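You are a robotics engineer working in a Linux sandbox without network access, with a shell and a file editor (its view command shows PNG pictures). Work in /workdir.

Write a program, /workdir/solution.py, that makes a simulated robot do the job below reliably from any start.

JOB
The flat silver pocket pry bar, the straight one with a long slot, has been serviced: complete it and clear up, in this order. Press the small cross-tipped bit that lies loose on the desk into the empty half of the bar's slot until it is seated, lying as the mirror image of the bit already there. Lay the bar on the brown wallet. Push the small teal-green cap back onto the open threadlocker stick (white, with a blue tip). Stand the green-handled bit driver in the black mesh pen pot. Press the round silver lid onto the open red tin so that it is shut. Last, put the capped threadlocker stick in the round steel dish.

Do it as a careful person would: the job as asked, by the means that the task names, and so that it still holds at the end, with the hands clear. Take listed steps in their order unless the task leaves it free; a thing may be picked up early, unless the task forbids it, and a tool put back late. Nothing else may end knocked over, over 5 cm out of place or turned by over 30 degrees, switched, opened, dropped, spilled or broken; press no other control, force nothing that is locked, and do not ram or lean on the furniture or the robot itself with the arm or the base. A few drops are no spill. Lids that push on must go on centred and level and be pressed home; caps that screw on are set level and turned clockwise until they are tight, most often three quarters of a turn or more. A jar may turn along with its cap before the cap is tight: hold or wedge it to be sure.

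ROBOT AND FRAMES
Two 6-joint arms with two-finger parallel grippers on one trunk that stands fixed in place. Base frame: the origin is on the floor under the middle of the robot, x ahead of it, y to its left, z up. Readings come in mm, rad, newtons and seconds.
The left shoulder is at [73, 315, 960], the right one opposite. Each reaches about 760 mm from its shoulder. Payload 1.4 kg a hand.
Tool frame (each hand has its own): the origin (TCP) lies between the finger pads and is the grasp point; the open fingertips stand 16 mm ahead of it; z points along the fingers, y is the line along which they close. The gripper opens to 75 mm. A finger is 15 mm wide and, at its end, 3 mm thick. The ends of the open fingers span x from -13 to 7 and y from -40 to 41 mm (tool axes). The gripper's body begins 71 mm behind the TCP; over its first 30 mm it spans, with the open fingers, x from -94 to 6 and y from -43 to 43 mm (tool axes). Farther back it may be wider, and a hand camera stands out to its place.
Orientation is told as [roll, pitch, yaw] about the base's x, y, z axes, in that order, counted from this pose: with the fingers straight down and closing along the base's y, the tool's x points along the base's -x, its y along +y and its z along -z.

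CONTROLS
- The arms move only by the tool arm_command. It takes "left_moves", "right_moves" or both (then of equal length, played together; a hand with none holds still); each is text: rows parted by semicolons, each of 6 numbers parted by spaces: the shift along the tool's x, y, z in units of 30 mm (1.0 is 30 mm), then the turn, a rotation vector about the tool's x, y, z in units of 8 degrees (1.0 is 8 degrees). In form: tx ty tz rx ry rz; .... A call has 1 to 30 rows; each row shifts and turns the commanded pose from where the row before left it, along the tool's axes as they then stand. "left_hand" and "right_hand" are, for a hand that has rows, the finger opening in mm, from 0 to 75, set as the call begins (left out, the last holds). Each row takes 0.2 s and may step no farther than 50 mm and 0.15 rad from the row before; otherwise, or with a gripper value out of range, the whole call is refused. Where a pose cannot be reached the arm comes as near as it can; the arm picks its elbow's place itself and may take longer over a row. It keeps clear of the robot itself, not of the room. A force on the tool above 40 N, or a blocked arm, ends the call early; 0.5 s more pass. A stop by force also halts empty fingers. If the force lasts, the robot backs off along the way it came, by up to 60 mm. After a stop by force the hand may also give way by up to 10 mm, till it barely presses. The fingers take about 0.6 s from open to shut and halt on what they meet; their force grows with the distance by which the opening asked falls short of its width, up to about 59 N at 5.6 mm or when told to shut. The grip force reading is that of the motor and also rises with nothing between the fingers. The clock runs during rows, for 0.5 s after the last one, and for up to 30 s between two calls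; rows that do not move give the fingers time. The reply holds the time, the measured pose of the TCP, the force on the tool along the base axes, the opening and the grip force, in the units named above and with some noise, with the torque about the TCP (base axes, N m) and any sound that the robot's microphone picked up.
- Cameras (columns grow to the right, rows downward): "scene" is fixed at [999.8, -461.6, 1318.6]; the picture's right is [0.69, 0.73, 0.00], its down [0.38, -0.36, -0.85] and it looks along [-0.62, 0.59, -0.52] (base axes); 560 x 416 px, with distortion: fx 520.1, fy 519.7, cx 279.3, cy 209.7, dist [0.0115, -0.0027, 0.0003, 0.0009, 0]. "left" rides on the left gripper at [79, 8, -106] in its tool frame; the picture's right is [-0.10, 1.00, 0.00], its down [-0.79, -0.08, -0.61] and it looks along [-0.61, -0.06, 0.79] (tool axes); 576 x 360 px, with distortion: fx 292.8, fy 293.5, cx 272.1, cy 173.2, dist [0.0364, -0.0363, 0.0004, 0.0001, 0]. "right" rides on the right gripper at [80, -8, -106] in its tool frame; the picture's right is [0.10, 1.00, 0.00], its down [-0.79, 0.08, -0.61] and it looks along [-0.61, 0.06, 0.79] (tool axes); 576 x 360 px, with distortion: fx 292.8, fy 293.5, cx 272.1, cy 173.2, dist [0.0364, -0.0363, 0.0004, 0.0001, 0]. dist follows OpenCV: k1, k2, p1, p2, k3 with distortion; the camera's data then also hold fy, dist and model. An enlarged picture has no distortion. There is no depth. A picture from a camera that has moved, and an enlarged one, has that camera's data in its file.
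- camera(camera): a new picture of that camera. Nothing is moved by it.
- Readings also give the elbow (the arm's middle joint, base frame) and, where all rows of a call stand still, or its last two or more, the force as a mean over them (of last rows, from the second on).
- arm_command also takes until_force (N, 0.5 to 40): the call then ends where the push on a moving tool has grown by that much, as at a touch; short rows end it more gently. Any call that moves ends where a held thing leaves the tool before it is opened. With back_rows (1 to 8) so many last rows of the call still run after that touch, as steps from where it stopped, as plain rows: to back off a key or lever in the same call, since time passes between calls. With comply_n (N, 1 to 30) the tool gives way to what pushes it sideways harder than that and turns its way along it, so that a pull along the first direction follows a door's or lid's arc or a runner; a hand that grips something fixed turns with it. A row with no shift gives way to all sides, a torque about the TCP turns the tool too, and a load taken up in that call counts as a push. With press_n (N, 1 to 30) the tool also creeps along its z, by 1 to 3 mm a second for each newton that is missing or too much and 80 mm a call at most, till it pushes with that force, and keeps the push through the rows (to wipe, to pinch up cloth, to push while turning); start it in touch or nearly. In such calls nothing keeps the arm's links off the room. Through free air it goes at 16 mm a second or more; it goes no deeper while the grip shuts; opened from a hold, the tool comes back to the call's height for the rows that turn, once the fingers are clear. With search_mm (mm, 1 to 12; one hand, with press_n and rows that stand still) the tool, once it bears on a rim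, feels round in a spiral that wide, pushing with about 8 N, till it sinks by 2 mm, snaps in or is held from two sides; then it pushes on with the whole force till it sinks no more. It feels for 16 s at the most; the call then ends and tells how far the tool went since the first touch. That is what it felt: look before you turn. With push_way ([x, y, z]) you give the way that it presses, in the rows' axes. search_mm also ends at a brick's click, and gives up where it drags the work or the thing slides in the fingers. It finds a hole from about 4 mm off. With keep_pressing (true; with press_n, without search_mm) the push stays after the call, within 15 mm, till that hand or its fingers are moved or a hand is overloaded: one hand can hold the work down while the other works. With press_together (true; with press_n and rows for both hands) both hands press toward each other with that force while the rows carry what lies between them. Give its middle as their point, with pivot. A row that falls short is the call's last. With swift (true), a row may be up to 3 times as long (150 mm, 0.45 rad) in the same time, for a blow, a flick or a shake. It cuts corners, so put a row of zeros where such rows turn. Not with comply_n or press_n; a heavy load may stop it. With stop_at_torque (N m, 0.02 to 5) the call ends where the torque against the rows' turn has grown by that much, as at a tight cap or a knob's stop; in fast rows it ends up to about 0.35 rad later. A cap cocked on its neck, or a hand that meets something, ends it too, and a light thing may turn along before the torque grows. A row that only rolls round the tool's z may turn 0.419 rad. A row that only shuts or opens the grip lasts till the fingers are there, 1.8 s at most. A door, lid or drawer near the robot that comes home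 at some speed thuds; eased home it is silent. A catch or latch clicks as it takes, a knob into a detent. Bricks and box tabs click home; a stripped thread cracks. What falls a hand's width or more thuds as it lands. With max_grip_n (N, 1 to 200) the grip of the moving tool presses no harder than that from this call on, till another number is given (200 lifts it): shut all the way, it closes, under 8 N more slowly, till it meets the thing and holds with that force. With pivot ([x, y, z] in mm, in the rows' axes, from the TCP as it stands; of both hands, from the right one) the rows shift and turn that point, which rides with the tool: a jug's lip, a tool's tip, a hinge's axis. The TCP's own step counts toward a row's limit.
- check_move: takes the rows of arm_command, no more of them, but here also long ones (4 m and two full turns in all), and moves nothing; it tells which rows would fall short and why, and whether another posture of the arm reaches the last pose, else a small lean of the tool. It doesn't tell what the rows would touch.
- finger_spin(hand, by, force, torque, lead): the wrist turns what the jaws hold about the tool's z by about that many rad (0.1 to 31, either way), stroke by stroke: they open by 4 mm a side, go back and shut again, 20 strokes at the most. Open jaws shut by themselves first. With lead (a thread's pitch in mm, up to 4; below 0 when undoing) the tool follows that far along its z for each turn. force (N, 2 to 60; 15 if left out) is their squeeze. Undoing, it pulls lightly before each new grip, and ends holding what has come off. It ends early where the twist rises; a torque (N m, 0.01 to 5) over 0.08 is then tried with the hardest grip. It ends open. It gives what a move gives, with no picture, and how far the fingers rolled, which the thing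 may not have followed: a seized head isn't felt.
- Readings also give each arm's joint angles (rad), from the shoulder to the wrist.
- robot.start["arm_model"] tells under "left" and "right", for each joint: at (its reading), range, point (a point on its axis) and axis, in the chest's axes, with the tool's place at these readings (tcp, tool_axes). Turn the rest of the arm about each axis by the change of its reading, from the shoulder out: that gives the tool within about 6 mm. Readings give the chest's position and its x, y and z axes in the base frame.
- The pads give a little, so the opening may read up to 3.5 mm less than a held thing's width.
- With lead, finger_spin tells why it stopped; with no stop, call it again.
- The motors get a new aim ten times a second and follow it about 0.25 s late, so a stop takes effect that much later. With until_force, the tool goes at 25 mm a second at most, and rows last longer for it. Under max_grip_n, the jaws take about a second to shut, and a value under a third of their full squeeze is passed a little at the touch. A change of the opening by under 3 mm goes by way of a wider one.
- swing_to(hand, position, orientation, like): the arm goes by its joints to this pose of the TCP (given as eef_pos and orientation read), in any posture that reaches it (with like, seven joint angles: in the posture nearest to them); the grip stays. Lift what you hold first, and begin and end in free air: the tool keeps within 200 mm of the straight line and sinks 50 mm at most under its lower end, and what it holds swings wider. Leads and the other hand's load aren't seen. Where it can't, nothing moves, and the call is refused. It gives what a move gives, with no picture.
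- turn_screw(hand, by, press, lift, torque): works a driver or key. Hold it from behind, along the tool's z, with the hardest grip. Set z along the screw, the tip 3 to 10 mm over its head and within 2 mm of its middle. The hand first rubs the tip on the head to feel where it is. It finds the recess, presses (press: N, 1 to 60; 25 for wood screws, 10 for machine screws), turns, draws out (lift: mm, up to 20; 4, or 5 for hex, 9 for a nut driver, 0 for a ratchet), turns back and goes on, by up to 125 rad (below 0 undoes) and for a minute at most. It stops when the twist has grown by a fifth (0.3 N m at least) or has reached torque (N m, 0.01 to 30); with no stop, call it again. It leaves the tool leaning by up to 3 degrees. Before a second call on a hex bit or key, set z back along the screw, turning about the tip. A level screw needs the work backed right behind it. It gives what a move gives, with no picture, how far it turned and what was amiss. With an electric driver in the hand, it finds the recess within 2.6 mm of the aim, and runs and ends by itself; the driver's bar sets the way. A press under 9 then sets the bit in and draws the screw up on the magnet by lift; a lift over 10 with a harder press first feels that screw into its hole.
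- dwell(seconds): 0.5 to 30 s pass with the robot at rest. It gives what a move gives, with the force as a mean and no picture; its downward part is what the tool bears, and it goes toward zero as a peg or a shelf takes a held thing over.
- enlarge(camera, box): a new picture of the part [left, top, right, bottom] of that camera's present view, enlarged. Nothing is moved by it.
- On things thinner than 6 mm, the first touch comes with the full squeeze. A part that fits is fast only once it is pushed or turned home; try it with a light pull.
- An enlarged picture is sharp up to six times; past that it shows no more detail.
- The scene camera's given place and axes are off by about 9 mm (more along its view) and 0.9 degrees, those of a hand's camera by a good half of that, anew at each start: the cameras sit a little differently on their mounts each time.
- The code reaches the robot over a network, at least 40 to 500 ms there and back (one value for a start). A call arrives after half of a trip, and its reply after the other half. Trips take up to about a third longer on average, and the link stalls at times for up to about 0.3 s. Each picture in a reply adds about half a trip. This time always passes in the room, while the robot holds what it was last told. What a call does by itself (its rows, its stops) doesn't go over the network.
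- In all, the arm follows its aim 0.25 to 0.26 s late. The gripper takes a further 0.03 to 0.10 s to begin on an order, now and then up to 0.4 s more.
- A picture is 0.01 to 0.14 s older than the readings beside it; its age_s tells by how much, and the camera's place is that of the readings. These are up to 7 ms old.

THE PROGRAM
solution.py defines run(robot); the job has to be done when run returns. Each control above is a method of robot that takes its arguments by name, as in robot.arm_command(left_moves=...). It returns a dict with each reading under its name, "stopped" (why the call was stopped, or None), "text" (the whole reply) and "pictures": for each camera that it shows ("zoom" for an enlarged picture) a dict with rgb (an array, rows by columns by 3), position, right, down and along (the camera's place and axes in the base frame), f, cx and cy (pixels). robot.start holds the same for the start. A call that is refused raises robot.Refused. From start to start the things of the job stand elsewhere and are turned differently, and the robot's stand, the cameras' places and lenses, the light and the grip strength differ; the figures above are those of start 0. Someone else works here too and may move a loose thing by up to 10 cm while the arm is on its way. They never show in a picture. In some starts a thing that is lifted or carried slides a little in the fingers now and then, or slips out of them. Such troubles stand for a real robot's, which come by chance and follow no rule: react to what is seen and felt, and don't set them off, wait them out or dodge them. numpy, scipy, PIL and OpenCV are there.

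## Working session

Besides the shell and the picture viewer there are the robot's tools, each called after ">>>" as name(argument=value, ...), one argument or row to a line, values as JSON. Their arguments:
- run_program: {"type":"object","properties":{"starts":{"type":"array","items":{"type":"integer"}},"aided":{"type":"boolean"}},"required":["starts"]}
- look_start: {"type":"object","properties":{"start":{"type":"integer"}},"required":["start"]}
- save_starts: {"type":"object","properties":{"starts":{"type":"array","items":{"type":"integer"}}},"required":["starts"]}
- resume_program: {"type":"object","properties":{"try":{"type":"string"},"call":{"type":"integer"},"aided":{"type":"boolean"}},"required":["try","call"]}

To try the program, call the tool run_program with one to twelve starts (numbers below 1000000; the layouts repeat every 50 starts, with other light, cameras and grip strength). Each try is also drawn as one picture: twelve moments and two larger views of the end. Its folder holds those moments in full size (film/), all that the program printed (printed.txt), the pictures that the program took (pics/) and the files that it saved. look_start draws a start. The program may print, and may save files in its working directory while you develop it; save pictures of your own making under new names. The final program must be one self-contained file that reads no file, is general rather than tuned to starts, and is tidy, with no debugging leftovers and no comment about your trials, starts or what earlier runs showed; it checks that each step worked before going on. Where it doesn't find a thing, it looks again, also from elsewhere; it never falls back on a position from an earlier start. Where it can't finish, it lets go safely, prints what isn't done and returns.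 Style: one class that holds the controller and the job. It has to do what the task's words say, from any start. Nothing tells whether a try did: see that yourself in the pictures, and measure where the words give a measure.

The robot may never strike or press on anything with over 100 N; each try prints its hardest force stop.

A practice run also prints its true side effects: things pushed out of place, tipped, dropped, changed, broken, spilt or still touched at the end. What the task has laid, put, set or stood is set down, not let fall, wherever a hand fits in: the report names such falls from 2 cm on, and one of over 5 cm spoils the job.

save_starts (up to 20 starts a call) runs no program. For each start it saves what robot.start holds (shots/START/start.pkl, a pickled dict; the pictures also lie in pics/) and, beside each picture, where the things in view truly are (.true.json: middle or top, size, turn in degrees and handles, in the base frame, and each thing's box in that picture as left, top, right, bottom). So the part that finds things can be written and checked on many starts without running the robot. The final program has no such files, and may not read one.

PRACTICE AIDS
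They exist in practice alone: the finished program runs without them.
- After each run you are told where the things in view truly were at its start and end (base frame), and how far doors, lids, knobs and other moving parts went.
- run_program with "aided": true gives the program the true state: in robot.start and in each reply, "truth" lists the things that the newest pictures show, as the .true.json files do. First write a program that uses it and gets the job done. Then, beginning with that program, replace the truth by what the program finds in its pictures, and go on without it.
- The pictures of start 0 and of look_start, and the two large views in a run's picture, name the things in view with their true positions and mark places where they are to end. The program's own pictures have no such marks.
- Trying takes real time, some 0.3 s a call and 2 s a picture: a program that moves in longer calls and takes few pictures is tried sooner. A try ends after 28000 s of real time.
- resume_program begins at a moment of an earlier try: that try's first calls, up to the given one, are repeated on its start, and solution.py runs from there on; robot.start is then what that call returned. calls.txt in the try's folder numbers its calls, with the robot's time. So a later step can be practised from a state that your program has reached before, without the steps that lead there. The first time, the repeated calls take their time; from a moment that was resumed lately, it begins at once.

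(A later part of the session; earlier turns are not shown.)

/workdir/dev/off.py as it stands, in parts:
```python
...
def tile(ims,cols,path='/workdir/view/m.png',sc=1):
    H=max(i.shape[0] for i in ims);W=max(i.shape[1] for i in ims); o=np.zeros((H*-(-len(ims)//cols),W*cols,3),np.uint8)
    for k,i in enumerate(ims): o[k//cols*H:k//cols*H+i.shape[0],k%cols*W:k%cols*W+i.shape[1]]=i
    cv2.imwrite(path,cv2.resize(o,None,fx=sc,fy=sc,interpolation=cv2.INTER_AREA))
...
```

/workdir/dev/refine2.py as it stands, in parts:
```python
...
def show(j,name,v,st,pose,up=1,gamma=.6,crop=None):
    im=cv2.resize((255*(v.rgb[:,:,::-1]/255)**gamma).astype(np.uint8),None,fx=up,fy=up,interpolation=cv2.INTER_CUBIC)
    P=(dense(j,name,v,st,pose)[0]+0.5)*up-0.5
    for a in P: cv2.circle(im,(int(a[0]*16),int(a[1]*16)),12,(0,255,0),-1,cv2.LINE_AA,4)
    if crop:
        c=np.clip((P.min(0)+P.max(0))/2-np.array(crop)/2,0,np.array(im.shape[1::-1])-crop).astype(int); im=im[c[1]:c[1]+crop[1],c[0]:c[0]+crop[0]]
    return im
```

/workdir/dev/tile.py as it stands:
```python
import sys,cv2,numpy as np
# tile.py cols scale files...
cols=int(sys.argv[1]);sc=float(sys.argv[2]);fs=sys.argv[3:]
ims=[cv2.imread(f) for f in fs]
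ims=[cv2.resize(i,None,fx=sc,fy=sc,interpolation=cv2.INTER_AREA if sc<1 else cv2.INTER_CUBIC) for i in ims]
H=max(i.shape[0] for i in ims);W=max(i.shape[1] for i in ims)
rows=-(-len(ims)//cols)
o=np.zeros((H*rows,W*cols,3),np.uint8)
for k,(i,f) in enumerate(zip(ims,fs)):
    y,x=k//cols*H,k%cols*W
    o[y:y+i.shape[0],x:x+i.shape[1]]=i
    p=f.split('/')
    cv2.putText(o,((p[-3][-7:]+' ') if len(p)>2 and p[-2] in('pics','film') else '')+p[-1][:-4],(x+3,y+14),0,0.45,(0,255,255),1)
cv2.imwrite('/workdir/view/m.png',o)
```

>>> run_program(
  starts=[0,2,6,8,12,14],
  aided=true,
)

```text
start 0: the program ran to its end; ended at 162 s after 99 calls; force stops 0; side effects: cross bit tipped; picture: runs/017_start0/film.png
truly, at the start (base frame, mm): pocket pry bar middle [530.0, 460.0, 764.0], turned -47.0 degrees; wallet middle [559.0, 301.0, 769.0], turned 126.0 degrees; threadlocker stick middle [561.0, -23.0, 794.0], turned -52.0 degrees; magnetic bit handle middle [425.0, -75.0, 771.0], turned 25.0 degrees; pen pot middle [684.0, -133.0, 809.0], turned -46.0 degrees; lever-lid tin middle [384.0, 211.0, 789.0], turned -51.0 degrees; steel parts dish middle [691.0, 145.0, 781.0], turned 147.0 degrees; vernier calliper middle [124.0, 693.0, 763.0], turned -45.0 degrees; calliper slide middle [99.0, 734.0, 764.0], slid to -0.0 (shut 0.0, open 100.0); pry bar cover plate middle [522.0, 468.0, 768.0], turned -47.0 degrees; flat bit middle [523.0, 468.0, 766.0], turned -47.0 degrees; polishing cloth middle [353.0, 892.0, 761.0]; cross bit middle [459.0, 332.0, 763.0], turned -45.0 degrees; bunch of keys middle [629.0, 615.0, 763.0], turned -15.0 degrees; kitchen scale middle [109.0, 964.0, 769.0], turned -43.0 degrees; tin lid middle [276.0, 177.0, 764.0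], turned -45.0 degrees
truly, at the end (base frame, mm): pocket pry bar middle [530.0, 459.0, 764.0], turned -48.0 degrees; wallet middle [611.0, 340.0, 769.0], turned 126.0 degrees; threadlocker stick middle [561.0, -23.0, 794.0], turned -52.0 degrees; magnetic bit handle middle [425.0, -75.0, 771.0], turned 25.0 degrees; pen pot middle [684.0, -133.0, 809.0], turned -46.0 degrees; lever-lid tin middle [384.0, 211.0, 789.0], turned -51.0 degrees; steel parts dish middle [691.0, 145.0, 781.0], turned 147.0 degrees; socket-end screw middle [489.0, 504.0, 767.0], turned -48.0 degrees; notch screw middle [506.0, 486.0, 767.0], turned -48.0 degrees; pry bar cover plate middle [522.0, 468.0, 768.0], turned -48.0 degrees; flat bit middle [522.0, 467.0, 766.0], turned -48.0 degrees; cross bit middle [547.0, 439.0, 767.0], turned -49.0 degrees; tip-end screw middle [562.0, 422.0, 767.0], turned -48.0 degrees; bunch of keys middle [629.0, 615.0, 763.0], turned -15.0 degrees; vernier calliper middle [124.0, 693.0, 763.0], turned -45.0 degrees; tin lid middle [276.0, 177.0, 764.0], turned -45.0 degrees
truly, parts that move: calliper slide slides from 0 (shut) to 100 (open) mm: -0 at the start, -0 to -0 on the way, -0 at the end
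the bit is not where it was
no hand can take the bit to the bar
no hand can take the bit to the bar
no hand can take the bit to the bar
Not done: press the bit into the bar; lay the bar on the wallet; cap the stick; stand the driver in the pot; shut the tin; put the stick in the dish

start 2: the program ran to its end; ended at 82 s after 31 calls; force stops 0; side effects: none; picture: runs/017_start2/film.png
truly, at the start (base frame, mm): pocket pry bar middle [618.0, 250.0, 764.0], turned -92.0 degrees; wallet middle [487.0, 106.0, 769.0], turned -87.0 degrees; threadlocker stick middle [393.0, 24.0, 794.0], turned -92.0 degrees; magnetic bit handle middle [232.0, 65.0, 771.0], turned -80.0 degrees; pen pot middle [339.0, -214.0, 809.0], turned -104.0 degrees; lever-lid tin middle [352.0, 125.0, 789.0], turned 130.0 degrees; steel parts dish middle [609.0, -93.0, 781.0], turned 95.0 degrees; tin lid middle [320.0, 230.0, 764.0], turned -90.0 degrees; left cross screw middle [526.0, -314.0, 777.0], turned -84.0 degrees; right cross screw middle [529.0, -338.0, 777.0], turned -84.0 degrees; cross bit middle [477.0, 210.0, 763.0], turned -90.0 degrees; screw test block middle [530.0, -350.0, 770.0], turned -84.0 degrees; threadlocker cap middle [397.0, -100.0, 772.0], turned -90.0 degrees; pry bar cover plate middle [618.0, 262.0, 768.0], turned -92.0 degrees; flat bit middle [618.0, 261.0, 766.0], turned -92.0 degrees; marker pen middle [590.0, -450.0, 769.0], turned 2.0 degrees
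truly, at the end (base frame, mm): pocket pry bar middle [618.0, 250.0, 764.0], turned -92.0 degrees; wallet middle [487.0, 106.0, 769.0], turned -87.0 degrees; threadlocker stick middle [393.0, 24.0, 794.0], turned -92.0 degrees; magnetic bit handle middle [232.0, 65.0, 771.0], turned -80.0 degrees; pen pot middle [339.0, -214.0, 809.0], turned -104.0 degrees; lever-lid tin middle [352.0, 125.0, 789.0], turned 130.0 degrees; steel parts dish middle [609.0, -93.0, 781.0], turned 95.0 degrees; right slotted screw middle [534.0, -386.0, 777.0], turned -84.0 degrees; left slotted screw middle [531.0, -362.0, 777.0], turned -84.0 degrees; pencil middle [580.0, -485.0, 764.0], turned -4.0 degrees; screw test block middle [530.0, -350.0, 770.0], turned -84.0 degrees; right cross screw middle [529.0, -338.0, 777.0], turned -84.0 degrees; left cross screw middle [526.0, -314.0, 777.0], turned -84.0 degrees; marker pen middle [590.0, -450.0, 769.0], turned 2.0 degrees; vernier calliper middle [495.0, 702.0, 763.0], turned -90.0 degrees; calliper slide middle [507.0, 749.0, 764.0], slid to -0.0 (shut 0.0, open 100.0)
truly, parts that move: calliper slide slides from 0 (shut) to 100 (open) mm: -0 at the start, -0 to -0 on the way, -0 at the end
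no hand can take the bit to the bar
no hand can take the bit to the bar
no hand can take the bit to the bar
no hand can take the bit to the bar
Not done: press the bit into the bar; lay the bar on the wallet; cap the stick; stand the driver in the pot; shut the tin; put the stick in the dish

start 6: the program ran to its end; ended at 198 s after 110 calls; force stops 0; side effects: none; picture: runs/017_start6/film.png
truly, at the start (base frame, mm): pocket pry bar middle [601.0, 300.0, 764.0], turned -92.0 degrees; wallet middle [524.0, 115.0, 769.0], turned -126.0 degrees; threadlocker stick middle [402.0, -15.0, 794.0], turned -95.0 degrees; magnetic bit handle middle [258.0, 53.0, 771.0], turned -68.0 degrees; pen pot middle [441.0, -260.0, 809.0], turned 34.0 degrees; lever-lid tin middle [378.0, 83.0, 789.0], turned 71.0 degrees; steel parts dish middle [543.0, -81.0, 781.0], turned -15.0 degrees; tin lid middle [370.0, 280.0, 764.0], turned -90.0 degrees; cross bit middle [461.0, 260.0, 763.0], turned -90.0 degrees; right cross screw middle [579.0, -288.0, 777.0], turned -84.0 degrees; left cross screw middle [576.0, -264.0, 777.0], turned -84.0 degrees; left slotted screw middle [581.0, -312.0, 777.0], turned -84.0 degrees; screw test block middle [580.0, -300.0, 770.0], turned -84.0 degrees; right slotted screw middle [584.0, -336.0, 777.0], turned -84.0 degrees; pry bar cover plate middle [601.0, 312.0, 768.0], turned -92.0 degrees; flat bit middle [601.0, 311.0, 766.0], turned -92.0 degrees
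truly, at the end (base frame, mm): pocket pry bar middle [601.0, 300.0, 764.0], turned -92.0 degrees; wallet middle [524.0, 115.0, 769.0], turned -126.0 degrees; threadlocker stick middle [402.0, -15.0, 794.0], turned -95.0 degrees; magnetic bit handle middle [258.0, 53.0, 771.0], turned -68.0 degrees; pen pot middle [441.0, -260.0, 809.0], turned 34.0 degrees; lever-lid tin middle [378.0, 83.0, 789.0], turned 71.0 degrees; steel parts dish middle [543.0, -81.0, 781.0], turned -15.0 degrees; tin lid middle [370.0, 280.0, 764.0], turned -90.0 degrees; cross bit middle [461.0, 259.0, 763.0], turned -90.0 degrees; right slotted screw middle [584.0, -336.0, 777.0], turned -84.0 degrees; left slotted screw middle [581.0, -312.0, 777.0], turned -84.0 degrees; pencil middle [630.0, -435.0, 764.0], turned -4.0 degrees; screw test block middle [580.0, -300.0, 770.0], turned -84.0 degrees; right cross screw middle [579.0, -288.0, 777.0], turned -84.0 degrees; pry bar cover plate middle [601.0, 312.0, 768.0], turned -92.0 degrees; marker pen middle [640.0, -400.0, 769.0], turned 2.0 degrees
the bar lies the other way round
the bit cannot be taken to the bar as it is held
the bit cannot be taken to the bar as it is held
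the bit cannot be taken to the bar as it is held
Not done: press the bit into the bar; lay the bar on the wallet; cap the stick; stand the driver in the pot; shut the tin; put the stick in the dish

start 8: the program ran to its end; ended at 187 s after 124 calls; force stops 0; side effects: none; picture: runs/017_start8/film.png
truly, at the start (base frame, mm): pocket pry bar middle [494.0, 282.0, 764.0], turned -47.0 degrees; wallet middle [535.0, 121.0, 769.0], turned 139.0 degrees; threadlocker stick middle [429.0, 7.0, 794.0], turned 7.0 degrees; magnetic bit handle middle [516.0, -202.0, 771.0], turned 71.0 degrees; pen pot middle [786.0, -260.0, 809.0], turned 79.0 degrees; lever-lid tin middle [325.0, -13.0, 789.0], turned 88.0 degrees; steel parts dish middle [721.0, 40.0, 781.0], turned -108.0 degrees; socket-end screw middle [453.0, 327.0, 767.0], turned -47.0 degrees; notch screw middle [470.0, 309.0, 767.0], turned -47.0 degrees; pry bar cover plate middle [486.0, 291.0, 768.0], turned -47.0 degrees; flat bit middle [487.0, 290.0, 766.0], turned -47.0 degrees; tip-end screw middle [527.0, 246.0, 767.0], turned -47.0 degrees; cross bit middle [423.0, 154.0, 763.0], turned -45.0 degrees; tin lid middle [346.0, 106.0, 764.0], turned -45.0 degrees; threadlocker cap middle [585.0, -122.0, 772.0], turned -45.0 degrees; bunch of keys middle [700.0, 544.0, 763.0], turned -15.0 degrees
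truly, at the end (base frame, mm): pocket pry bar middle [494.0, 284.0, 764.0], turned -48.0 degrees; wallet middle [535.0, 121.0, 769.0], turned 139.0 degrees; threadlocker stick middle [429.0, 7.0, 794.0], turned 7.0 degrees; magnetic bit handle middle [516.0, -202.0, 771.0], turned 71.0 degrees; pen pot middle [786.0, -260.0, 809.0], turned 79.0 degrees; lever-lid tin middle [325.0, -13.0, 789.0], turned 88.0 degrees; steel parts dish middle [721.0, 40.0, 781.0], turned -108.0 degrees; notch screw middle [470.0, 311.0, 767.0], turned -48.0 degrees; pry bar cover plate middle [486.0, 292.0, 768.0], turned -48.0 degrees; flat bit middle [487.0, 292.0, 765.0], turned -48.0 degrees; vernier calliper middle [88.0, 515.0, 763.0], turned -45.0 degrees; cross bit middle [510.0, 265.0, 771.0], turned -48.0 degrees; calliper slide middle [63.0, 557.0, 764.0], slid to -0.0 (shut 0.0, open 100.0); polishing cloth middle [424.0, 821.0, 761.0]; bunch of keys middle [700.0, 544.0, 763.0], turned -15.0 degrees; tin lid middle [346.0, 106.0, 764.0], turned -45.0 degrees
truly, parts that move: calliper slide slides from 0 (shut) to 100 (open) mm: -0 at the start, -0 to -0 on the way, -0 at the end
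the bit lies the other way round
the bit lies the other way round
the bit lies the other way round
the bit was not caught
Not done: press the bit into the bar; lay the bar on the wallet; cap the stick; stand the driver in the pot; shut the tin; put the stick in the dish

start 12: the program ran to its end; ended at 1090 s after 761 calls; force stops 0; side effects: lever tin was pushed out of place; lever tin is still touched; picture: runs/017_start12/film.png
truly, at the start (base frame, mm): pocket pry bar middle [514.0, 373.0, 764.0], turned -47.0 degrees; wallet middle [670.0, 312.0, 769.0], turned -39.0 degrees; threadlocker stick middle [520.0, -7.0, 794.0], turned 162.0 degrees; magnetic bit handle middle [458.0, -91.0, 771.0], turned 59.0 degrees; pen pot middle [738.0, -210.0, 809.0], turned -145.0 degrees; lever-lid tin middle [484.0, 93.0, 789.0], turned -35.0 degrees; steel parts dish middle [670.0, 57.0, 781.0], turned -48.0 degrees; vernier calliper middle [109.0, 606.0, 763.0], turned -45.0 degrees; calliper slide middle [84.0, 648.0, 764.0], slid to -0.0 (shut 0.0, open 100.0); pry bar cover plate middle [506.0, 381.0, 768.0], turned -47.0 degrees; polishing cloth middle [388.0, 857.0, 761.0]; threadlocker cap middle [606.0, -30.0, 772.0], turned -45.0 degrees; cross bit middle [443.0, 245.0, 763.0], turned -45.0 degrees; kitchen scale middle [93.0, 878.0, 769.0], turned -43.0 degrees; bunch of keys middle [665.0, 580.0, 763.0], turned -15.0 degrees; tin lid middle [311.0, 141.0, 764.0], turned -45.0 degrees
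truly, at the end (base frame, mm): pocket pry bar middle [664.0, 311.0, 782.0], turned -19.0 degrees; wallet middle [670.0, 312.0, 769.0], turned -39.0 degrees; threadlocker stick middle [518.0, -9.0, 794.0], turned 162.0 degrees; magnetic bit handle middle [739.0, -209.0, 825.0], turned 105.0 degrees; pen pot middle [738.0, -210.0, 809.0], turned -145.0 degrees; lever-lid tin middle [373.0, 506.0, 902.0], turned -21.0 degrees; steel parts dish middle [670.0, 57.0, 781.0], turned -48.0 degrees; tin lid middle [359.0, 505.0, 928.0], turned 81.0 degrees; vernier calliper middle [109.0, 606.0, 763.0], turned -45.0 degrees; calliper slide middle [84.0, 648.0, 764.0], slid to -0.0 (shut 0.0, open 100.0); bunch of keys middle [665.0, 580.0, 763.0], turned -15.0 degrees; pry bar cover plate middle [653.0, 315.0, 786.0], turned -19.0 degrees; polishing cloth middle [388.0, 857.0, 761.0]; coin middle [721.0, 658.0, 761.0], turned -45.0 degrees; coin middle [742.0, 622.0, 761.0], turned -45.0 degrees
truly, parts that move: calliper slide slides from 0 (shut) to 100 (open) mm: -0 at the start, -0 to -0 on the way, -0 at the end
the right arm was stopped: stopped in row 8 (right hand): the held thing left the tool; the commanded pose is now the measured one
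the lid did not snap home
the lid was not caught
the lid is nowhere to be seen
the lid is nowhere to be seen
Not done: shut the tin; put the stick in the dish

start 14: the program ran to its end; ended at 224 s after 121 calls; force stops 0; side effects: none; picture: runs/017_start14/film.png
truly, at the start (base frame, mm): pocket pry bar middle [486.0, 345.0, 764.0], turned -47.0 degrees; wallet middle [565.0, 199.0, 769.0], turned -104.0 degrees; threadlocker stick middle [389.0, -8.0, 794.0], turned 57.0 degrees; magnetic bit handle middle [494.0, -40.0, 771.0], turned -163.0 degrees; pen pot middle [665.0, -252.0, 809.0], turned 6.0 degrees; lever-lid tin middle [401.0, 97.0, 789.0], turned 28.0 degrees; steel parts dish middle [639.0, 47.0, 781.0], turned 41.0 degrees; cross bit middle [416.0, 218.0, 763.0], turned -45.0 degrees; pry bar cover plate middle [478.0, 354.0, 768.0], turned -47.0 degrees; flat bit middle [479.0, 353.0, 766.0], turned -47.0 degrees; socket-end screw middle [445.0, 390.0, 767.0], turned -47.0 degrees; tip-end screw middle [520.0, 309.0, 767.0], turned -47.0 degrees; tin lid middle [276.0, 106.0, 764.0], turned -45.0 degrees; threadlocker cap middle [578.0, -58.0, 772.0], turned -45.0 degrees; bunch of keys middle [629.0, 544.0, 763.0], turned -15.0 degrees; wristwatch middle [743.0, 403.0, 765.0], turned -48.0 degrees
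truly, at the end (base frame, mm): pocket pry bar middle [488.0, 346.0, 764.0], turned -47.0 degrees; wallet middle [565.0, 199.0, 769.0], turned -104.0 degrees; threadlocker stick middle [389.0, -8.0, 794.0], turned 57.0 degrees; magnetic bit handle middle [494.0, -40.0, 771.0], turned -163.0 degrees; pen pot middle [665.0, -252.0, 809.0], turned 6.0 degrees; lever-lid tin middle [401.0, 97.0, 789.0], turned 28.0 degrees; steel parts dish middle [639.0, 47.0, 781.0], turned 41.0 degrees; pry bar cover plate middle [480.0, 354.0, 768.0], turned -47.0 degrees; bunch of keys middle [629.0, 544.0, 763.0], turned -15.0 degrees; vernier calliper middle [81.0, 579.0, 763.0], turned -45.0 degrees; calliper slide middle [56.0, 621.0, 764.0], slid to -0.0 (shut 0.0, open 100.0); polishing cloth middle [353.0, 821.0, 761.0]; coin middle [686.0, 622.0, 761.0], turned -45.0 degrees; coin middle [707.0, 587.0, 761.0], turned -45.0 degrees; tin lid middle [276.0, 106.0, 764.0], turned -45.0 degrees; wristwatch middle [743.0, 403.0, 765.0], turned -48.0 degrees
truly, parts that move: calliper slide slides from 0 (shut) to 100 (open) mm: -0 at the start, -0 to -0 on the way, -0 at the end
the bit lies the other way round
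the bit was not caught
the bit is not where it was
the bit lies the other way round
Not done: press the bit into the bar; lay the bar on the wallet; cap the stick; stand the driver in the pot; shut the tin; put the stick in the dish
```

```bash
cd /workdir
cat > dev/show.sh <<'E'
#!/bin/bash
# show.sh run from to [pattern]
awk -v a=$2 -v b=$3 '$1>=a && $1<=b' /workdir/runs/$1/out.txt | grep -E "${4:-.}" | sed -E 's/^ *([0-9]+) +[0-9]+ /\1 /; s/match //; s/\[ +/[/g; s/ +/ /g; s/est //; s/true/T/' | cut -c1-130
E
chmod +x dev/show.sh; cat > dev/ovs.sh <<'E'
#!/bin/bash
# ovs.sh run cols scale n n n
r=$1; c=$2; s=$3; shift 3; python /workdir/dev/tile.py $c $s $(for n in "$@"; do printf "/workdir/runs/$r/ov/%03d.jpg " $n; done)
E
chmod +x dev/ovs.sh; dev/show.sh 017_start0 44 99; echo; dev/show.sh 017_start8 50 124
```

```text
45 l f1550 bit sc0.53 q0.73 sh0.90 su0 [455. 330.3 763.2] 135 0 T [459 332 763] -45 0
45 l f1550 bit sc0.54 q0.74 sh0.90 su0 [454.9 329.8 763.2] 135 0 T [459 332 763] -45 0
45 l f1550 bit sc0.41 q0.70 sh0.87 su3 [462.9 321.6 763.2] -45 0 T [459 332 763] -45 0
46 TAKE bit width 6.2 [10.2 1.2 14.9]
49 l f1387 bit sc0.41 q0.42 sh0.41 su3 [544.3 439.1 796.9] 132 3 T [547 440 798] -48 5
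49 l f1387 bit sc0.49 q0.28 sh0.77 su21 [544.9 441.9 786.7] 134 11 T [547 440 798] -48 5
50 l f768 bar sc0.76 q0.82 sh0.33 su3 [528.6 456.7 763.5] -47 0 T [530 460 764] -47 0
52 settle 2 from [2.3 -0.6 -19. ] to [-0.9 -0. -0.7] [-0.1 0.2 0.2]
53 l f1405 bit sc0.38 q0.32 sh0.73 su27 [545.5 443.1 774.2] 132 1 T [550 440 779] -48 5
53 l f1405 bit sc0.46 q0.23 sh0.72 su16 [547.5 441.1 772.3] 133 11 T [550 440 779] -48 5
54 l f671 bar sc0.70 q0.86 sh0.34 su1 [528.7 456.5 763.5] -47 0 T [530 460 764] -47 0
56 settle 2 from [-0.7 -0.2 -5. ] to [0.5 0. -0.8] [-1.2 -0.3 -0.1]
57 l f1408 bit sc0.41 q0.49 sh0.40 su2 [545.7 438.9 776.5] 133 3 T [548 441 775] -47 4
57 l f1408 bit sc0.57 q0.40 sh0.26 su7 [547.2 436.6 781.4] 134 13 T [548 441 775] -47 4
58 l f631 bar sc0.68 q0.78 sh0.34 su4 [528.7 456.3 763.5] -47 0 T [530 460 764] -47 0
67 settle 9 from [-3.4 3.8 -7.3] to [-3.6 0.7 -3.6] [-2. 0.9 0. ]
68 l f1754 bit sc0.29 q0.21 sh0.29 su0 [548.9 438.4 777.6] 133 2 T [550 442 772] -48 11
68 l f1754 bit sc0.59 q0.41 sh0.59 su8 [546.7 441.1 770. ] 133 3 T [550 442 772] -48 11
69 l f802 bar sc0.59 q0.74 sh0.30 su2 [529. 456.1 763.5] -47 0 T [530 460 764] -47 0
69 l f802 bar sc0.60 q0.76 sh0.30 su0 [529.5 455.7 763.5] -47 0 T [530 460 764] -47 0
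69 l f802 bar sc0.50 q0.66 sh0.54 su4 [536.5 447.7 763.5] 133 0 T [530 460 764] -47 0
70 settle 1 from [-0.9 -1.8 4.2] to [0.4 0.6 0.1] [0.1 0.5 0. ]
71 l f1757 bit sc0.26 q0.40 sh0.62 su0 [544.7 438.3 774.2] 133 0 T [549 437 777] -48 15
71 l f1757 bit sc0.48 q0.18 sh0.75 su26 [547.4 439.6 767.6] 134 4 T [549 437 777] -48 15
72 l f936 bar sc0.57 q0.66 sh0.32 su6 [528.9 456.2 763.5] -47 0 T [530 460 764] -47 0
72 l f936 bar sc0.59 q0.50 sh0.30 su1 [528.5 458.5 763.5] -47 0 T [530 460 764] -47 0
72 l f936 bar sc0.57 q0.60 sh0.58 su2 [535. 450.5 763.5] 133 0 T [530 460 764] -47 0
73 settle 1 from [0.4 1.2 -0. ] to [0.1 0.5 0.3] [-0.6 0.8 0.6]
73 RELEASE bit [23.9 -0.1 11.2]
77 l f1189 bit sc0.57 q0.68 sh0.92 su8 [544.8 439.1 771.2] 135 10 T [549 440 771] -45 58
77 l f1189 bit sc0.50 q0.28 sh0.91 su5 [542.7 438.3 770.6] 128 6 T [549 440 771] -45 58
77 l f1189 bit sc0.44 q0.20 sh0.86 su4 [545.2 431.9 768.8] -55 0 T [549 440 771] -45 58
81 settle 2 from [-0.7 1.2 -9.8] to [-0.1 0.7 -0.7] [-0.7 0.4 0.9]
82 [0.7 0. 1.5] F [-1.1, -0.5, 0.2]
83 [2.7 1.4 -1.6] F [3.2, 2.8, -0.2]
84 [3.3 0.2 -2.6] F [0.6, 1.8, -0.4]
85 [3.5 0.2 -2.5] F [1.5, 0.8, 1.2]
85 descend True
86 [-1.2 3.7 -4.9] F [-7.2, -4.8, 3.7]
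87 [-1.6 4. -7.1] F [0.6, 0.9, 7.5]
88 [-0.5 2.4 -4.5] F [-0.7, 0.8, 1.3]
88 press False
91 l f1252 bit sc0.40 q0.40 sh0.93 su11 [539.3 435.9 770.9] 137 10 T [547 439 767] -49 44
91 l f1252 bit sc0.47 q0.19 sh0.90 su18 [539. 445. 766.] 131 2 T [547 439 767] -49 44
91 l f1252 bit sc0.44 q0.26 sh0.89 su3 [541.4 441.8 771.2] -54 10 T [547 439 767] -49 44
91 SETBACK Setback('the bit is not where it was')
98 l f1761 bit sc0.52 q0.41 sh0.94 su20 [645.4 607.8 763.2] 159 0 T [547 439 767] -49 44
98 l f1761 bit sc0.52 q0.42 sh0.94 su15 [646. 608.6 763.2] 160 0 T [547 439 767] -49 44
98 l f1761 bit sc0.51 q0.43 sh0.94 su5 [634.6 588.9 763.2] -41 0 T [547 439 767] -49 44
98 SETBACK Setback('no hand can take the bit to the bar')
98 SETBACK Setback('no hand can take the bit to the bar')
98 SETBACK Setback('no hand can take the bit to the bar')

50 l f631 bar sc0.84 q0.97 sh0.42 su3 [496.4 280.9 763.5] -47 0 T [494 282 764] -47 0
53 settle 3 from [-0.9 1.1 -18. ] to [-0.1 1.2 1. ] [-0.3 0.2 -0.1]
54 l f1528 bit sc0.63 q0.67 sh0.49 su0 [513.6 262.8 777.8] 133 1 T [511 264 777] -47 3
54 l f1528 bit sc0.65 q0.61 sh0.49 su0 [513.8 262.6 777.3] 133 1 T [511 264 777] -47 3
55 l f572 bar sc0.84 q0.93 sh0.41 su2 [496.5 280.6 763.5] -47 0 T [494 282 764] -47 0
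57 settle 2 from [0.5 0.2 -3.4] to [1. -0.4 0.3] [-0.1 1.2 0.3]
58 l f1534 bit sc0.72 q0.61 sh0.49 su0 [512.9 264.2 774.1] 133 1 T [511 266 773] -47 3
58 l f1534 bit sc0.72 q0.66 sh0.48 su0 [513.1 264. 773.8] 133 3 T [511 266 773] -47 3
59 l f579 bar sc0.84 q0.90 sh0.39 su2 [496.5 280.5 763.5] -47 0 T [494 282 764] -47 0
60 settle 1 from [0.9 -0.9 0.7] to [0.6 -0. 0.7] [0.5 1.3 0.8]
61 l f1534 bit sc0.72 q0.61 sh0.49 su0 [513.1 263.5 774. ] 133 2 T [511 265 773] -48 3
61 l f1534 bit sc0.72 q0.67 sh0.48 su0 [513.2 263.5 774.6] 133 4 T [511 265 773] -48 3
62 l f579 bar sc0.85 q0.83 sh0.39 su0 [496.5 280.5 763.5] -47 0 T [494 282 764] -47 0
62 RELEASE bit [23.7 -0.3 10.5]
66 l f1148 bit sc0.49 q0.33 sh0.93 su4 [511.4 264.4 767. ] 133 3 T [511 264 771] -47 10
66 l f1148 bit sc0.50 q0.31 sh0.93 su2 [509.5 265.8 767.7] 133 3 T [511 264 771] -47 10
66 l f1148 bit sc0.48 q0.43 sh0.64 su9 [496.4 273. 768.9] -48 0 T [511 264 771] -47 10
66 SETBACK Setback('the bit lies the other way round')
67 PLAN bit left tilt 0 [-6. 0. 16.] 2.9s ('VIA', array([450., 220.]), -93)
70 l f1758 bit sc0.41 q0.39 sh0.93 su14 [497.2 274.2 768.9] -48 0 T [511 264 771] -47 10
70 l f1758 bit sc0.46 q0.39 sh0.93 su1 [498.6 276.4 768.9] -47 0 T [511 264 771] -47 10
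70 l f1758 bit sc0.48 q0.35 sh0.94 su1 [497.6 278.6 768.9] 136 0 T [511 264 771] -47 10
71 settle 1 from [3.2 4.3 -33. ] to [0.7 1.5 -1.1] [0.2 0. 0.1]
72 l f1622 bit sc0.37 q0.37 sh0.92 su6 [499.1 277. 768.9] -47 0 T [511 264 771] -47 10
72 l f1622 bit sc0.48 q0.29 sh0.74 su7 [496.7 286.2 768.9] -44 0 T [511 264 771] -47 10
72 l f1622 bit sc0.49 q0.37 sh0.75 su3 [494.2 287.4 768.9] 134 0 T [511 264 771] -47 10
72 SETBACK Setback('the bit lies the other way round')
73 PLAN bit left tilt 0 [-8. 0. 16.] 0.3s 
76 l f1677 bit sc0.38 q0.40 sh0.94 su4 [493.4 287.5 768.9] 134 0 T [511 264 771] -47 10
76 l f1677 bit sc0.50 q0.35 sh0.94 su2 [492. 287.5 768.9] 129 0 T [511 264 771] -47 10
76 l f1677 bit sc0.58 q0.29 sh0.94 su0 [493.4 289.2 768.9] -47 0 T [511 264 771] -47 10
78 settle 2 from [-4.1 1.6 -34.8] to [0.5 1.2 -2.3] [0.1 -0.2 -0. ]
79 l f1495 bit sc0.41 q0.33 sh0.94 su4 [491.7 288.1 768.8] 129 0 T [511 264 771] -47 10
79 l f1495 bit sc0.45 q0.36 sh0.83 su11 [480.2 292.9 768.9] 129 0 T [511 264 771] -47 10
79 l f1495 bit sc0.59 q0.29 sh0.92 su0 [493.9 286.2 768.9] -50 0 T [511 264 771] -47 10
83 settle 4 from [-11.6 6.7 -2.4] to [-1. 0.7 -0.4] [-1.2 -0.1 0.2]
84 l f1507 bit sc0.44 q0.38 sh0.94 su1 [480.1 292.6 768.8] 130 0 T [511 264 771] -47 10
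84 l f1507 bit sc0.52 q0.36 sh0.94 su0 [479.4 292.2 768.8] 131 0 T [511 264 771] -47 10
84 l f1507 bit sc0.55 q0.34 sh0.72 su4 [491.1 288.3 768.9] -47 0 T [511 264 771] -47 10
92 settle 8 from [-1.3 0.2 -11.5] to [0. 0.5 -1.1] [0.3 -0.2 -0.1]
93 [0.6 -0.2 3. ] F [2.9, -0.1, 2.1]
94 [0.5 -0.4 2.8] F [2.2, -1.0, 1.6]
94 descend True
96 l f1369 bit sc0.41 q0.30 sh0.94 su3 [480.1 293. 768.8] 130 0 T [510 265 771] -48 10
96 l f1369 bit sc0.48 q0.34 sh0.94 su0 [479.7 294.7 768.8] 130 0 T [510 265 771] -48 10
96 l f1369 bit sc0.47 q0.41 sh0.90 su3 [488. 284.9 768.9] -48 0 T [510 265 771] -48 10
96 SETBACK Setback('the bit lies the other way round')
97 PLAN bit left tilt 0 [-6. 0. 16.] 3.8s ('VIA', array([445., 230.]), -93)
100 l f1757 bit sc0.37 q0.29 sh0.93 su6 [487.4 286.1 768.9] -48 0 T [510 265 771] -48 10
100 l f1757 bit sc0.53 q0.36 sh0.93 su4 [492.2 288.9 768.9] -54 0 T [510 265 771] -48 10
100 l f1757 bit sc0.50 q0.37 sh0.94 su1 [488.9 290.7 768.9] 129 0 T [510 265 771] -48 10
101 settle 1 from [4.3 4.9 -34. ] to [1. 0.8 0.2] [0.1 -0. -0.1]
102 l f1620 bit sc0.41 q0.38 sh0.92 su1 [492.4 288.6 768.9] -54 0 T [510 265 771] -48 10
102 l f1620 bit sc0.51 q0.43 sh0.92 su2 [491.4 291.6 768.9] -49 0 T [510 265 771] -48 10
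102 l f1620 bit sc0.48 q0.42 sh0.82 su6 [480.1 295.9 768.9] 131 0 T [510 265 771] -48 10
104 settle 2 from [-0.1 3.3 0.2] to [1.3 0.9 -0.3] [-0.3 0.2 0.3]
105 l f1670 bit sc0.42 q0.31 sh0.92 su1 [491.5 291.4 768.9] -49 0 T [510 265 771] -48 10
105 l f1670 bit sc0.46 q0.50 sh0.92 su1 [491.4 290.9 768.9] -45 0 T [510 265 771] -48 10
105 l f1670 bit sc0.51 q0.43 sh0.78 su4 [479.8 295.6 768.8] 131 0 T [510 265 771] -48 10
107 settle 2 from [1. -0.2 -0.2] to [0.3 0.1 -1. ] [-0.9 0.9 0.4]
108 l f1688 bit sc0.43 q0.45 sh0.92 su1 [491.6 290.7 768.9] -45 0 T [510 265 771] -48 10
108 l f1688 bit sc0.45 q0.40 sh0.92 su0 [491.5 290.9 768.9] -43 0 T [510 265 771] -48 10
108 l f1688 bit sc0.45 q0.45 sh0.71 su4 [480.2 294.9 768.8] 130 0 T [510 265 771] -48 10
117 settle 9 from [0.6 -0.3 -12. ] to [-0.1 0.4 -1.6] [-0.3 -0.8 -0.4]
118 [0.8 -0.2 4.3] F [4.3, -1.0, 1.7]
118 descend True
120 l f1505 bit sc0.53 q0.51 sh0.92 su1 [491.5 290.5 768.9] -45 0 T [510 265 771] -48 10
120 l f1505 bit sc0.53 q0.49 sh0.92 su0 [491. 290. 768.9] -47 0 T [510 265 771] -48 10
120 l f1505 bit sc0.50 q0.35 sh0.94 su1 [490.3 291.4 768.9] 129 0 T [510 265 771] -48 10
121 TAKE bit width 0 [-5.3 -0.4 20.8]
122 SETBACK Setback('the bit was not caught')
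```

```bash
cd /workdir; A=runs/017_start0/ov; B=runs/017_start8/ov; python dev/tile.py 4 0.8 $A/045.jpg $A/049.jpg $A/053.jpg $A/057.jpg $A/068.jpg $A/071.jpg $A/077.jpg $A/091.jpg $B/054.jpg $B/061.jpg $B/066.jpg $B/070.jpg
```

```text
(no output)
```

View /workdir/view/m.png

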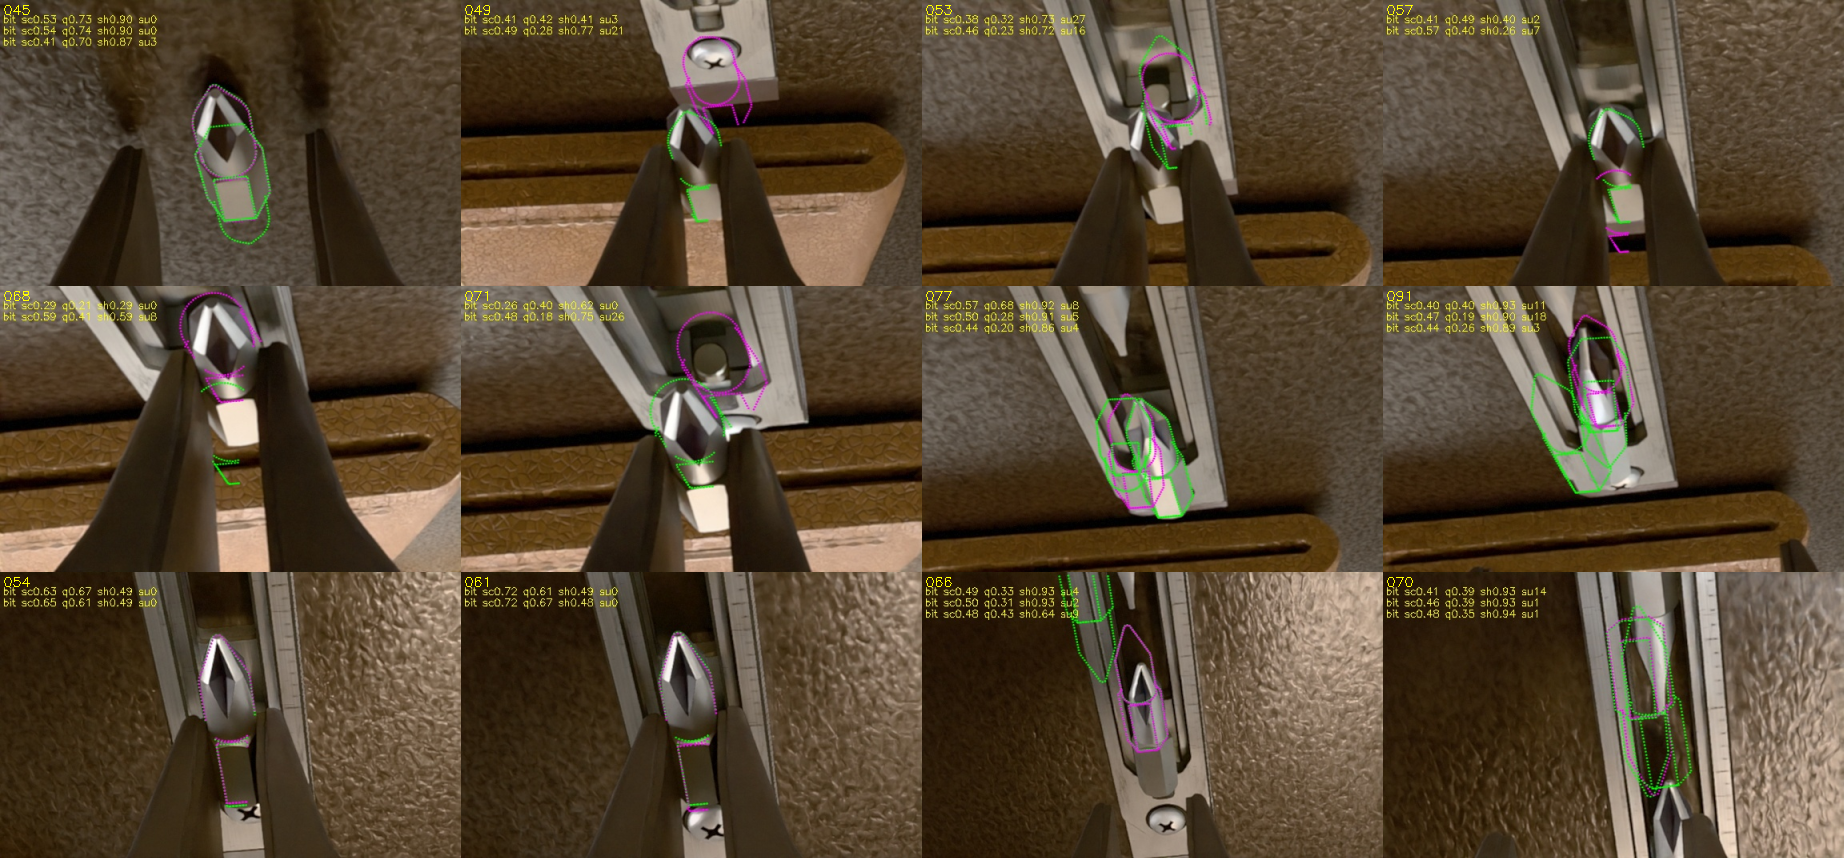

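```bash
cd /workdir; dev/show.sh 017_start6 26 52 'bar|PLAN|SETB|TAKE'; echo; dev/show.sh 017_start14 26 80 | cut -c1-100 | awk 'NR>22' | head -32; echo; dev/show.sh 017_start12 0 999 'STEP|SETB|STOP|SOUND|PLAN|TAKE|RELEASE|HANDLE|press'
```

```text
27 l f1113 bar sc0.69 q0.66 sh0.74 su10 [578.5 292.2 763.5] 88 0 T [601 300 764] -92 0
29 found ['cap', 'stick', 'wallet', 'tin', 'lid', 'dish', 'pot', 'driver', 'bar', 'bit']
29 PLAN bit left tilt 0 [-6. 0. 16.] 0.5s 
44 TAKE bit width 5.9 [-5.7 -1.7 17. ]
49 l f640 bar sc0.22 q0.38 sh0.35 su11 [579.4 290.2 763.5] 89 0 T [601 300 764] -92 0
49 l f640 bar sc0.58 q0.81 sh0.44 su9 [591.1 291. 763.5] 88 0 T [601 300 764] -92 0
49 l f640 bar sc0.51 q0.90 sh0.37 su6 [591.3 302. 763.5] -92 0 T [601 300 764] -92 0
49 SETBACK Setback('the bar lies the other way round')

50 l f1423 bit sc0.78 q0.59 sh0.44 su1 [495. 326.9 777.2] 133 0 T [502 328 777] -47 3
51 l f540 bar sc0.80 q0.92 sh0.40 su1 [479.3 343.6 763.5] -47 0 T [486 345 764] -47 0
53 settle 2 from [1.2 -0.4 1.1] to [-0. 0.4 1.1] [0. 0.3 -0.2]
54 l f1423 bit sc0.82 q0.63 sh0.43 su0 [495.5 326.4 777.8] 133 0 T [503 328 778] -47 3
55 l f551 bar sc0.77 q0.94 sh0.40 su1 [479.3 343.6 763.5] -47 0 T [486 345 764] -47 0
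63 settle 8 from [-0.2 0.1 -3.3] to [-1.3 -0.4 -0.1] [0. 0.9 -0. ]
64 l f1423 bit sc0.75 q0.70 sh0.44 su0 [496.9 326.9 774.5] 133 1 T [504 328 775] -47 4
65 l f540 bar sc0.82 q0.94 sh0.39 su0 [479.3 343.6 763.5] -47 0 T [486 345 764] -47 0
70 settle 5 from [-1.4 -0.7 -0.3] to [0.3 -0.1 -0.5] [0.3 0.4 1.1]
71 l f1423 bit sc0.81 q0.63 sh0.44 su0 [495.4 326.7 775.1] 132 0 T [502 328 775] -48 3
72 l f540 bar sc0.81 q0.92 sh0.40 su0 [479.4 343.5 763.5] -47 0 T [486 345 764] -47 0
72 RELEASE bit [23.2 -0.1 12. ]
76 l f1111 bit sc0.57 q0.59 sh0.90 su1 [495.8 326.1 768.8] 133 3 T [502 328 770] -47 1
76 l f1111 bit sc0.58 q0.60 sh0.90 su1 [496.1 326. 768.7] 133 3 T [502 328 770] -47 1
76 l f1111 bit sc0.54 q0.35 sh0.74 su6 [482. 334.1 768.8] -49 0 T [502 328 770] -47 1
79 settle 1 from [0.6 -1.1 -6.4] to [-0. -0.4 0.2] [0. 0.1 0.1]
80 [0.4 1.6 0.9] F [2.2, 0.0, 2.4]

29 STEP seat_bit
29 PLAN bit left tilt 5 [-7. 0. 17.] 0.4s 
40 TAKE bit width 6.0 [8.7 0.3 16.3]
67 RELEASE bit [23.5 -0.1 11.2]
83 SOUND snap
85 STEP lay_bar
85 PLAN bar left tilt 30 [-5. 0. 19.] 0.6s 
93 TAKE bar width 17.2 [3.9 0.2 19.1]
108 RELEASE bar [1.7 1. 16.7]
112 STEP cap_stick
112 PLAN cap right tilt 35 [-2. -2. 21.] 0.2s 
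134 TAKE cap width 19.8 [9.3 -0.4 18.8]
162 SOUND snap
163 press True
163 RELEASE cap [-2.5 -1.8 55.4]
167 STEP stand_driver
167 PLAN driver right tilt 0 [-44. 0. 20.] 8.2s ('VIA', array([432., -60.]), 103)
175 TAKE driver width 24.9 [-44.1 0. 20.2]
183 RELEASE driver [-293.6 150.5 1.7]
186 PLAN driver right tilt 10 [-48. 0. 19.] 1.8s 
198 TAKE driver width 24.8 [42.6 -0.1 28. ]
200 STOP clock: 276.0
201 SETBACK Setback('the right arm was stopped: stopped in row 8 (right hand): the held thing left the tool; the commanded pose is
208 PLAN driver right tilt 30 [-50. 0. 19.] 0.8s 
216 TAKE driver width 25.0 [33.9 1.3 41.6]
235 RELEASE driver [12.4 0.4 64.8]
241 HANDLE 1919.3257
241 STEP shut_tin
241 PLAN lid left tilt 0 [1. -1. 19.] 0.2s 
318 TAKE lid width 68.8 [3.2 4.6 18.2]
405 RELEASE lid [1.8 -5.5 55.8]
430 press False
453 press False
455 SETBACK Setback('the lid did not snap home')
456 PLAN lid left tilt 5 [-2. -1. 19.] 0.2s 
533 TAKE lid width 72.2 [1.4 -0.3 15.8]
534 SETBACK Setback('the lid was not caught')
649 SETBACK Setback('the lid is nowhere to be seen')
760 SETBACK Setback('the lid is nowhere to be seen')
```

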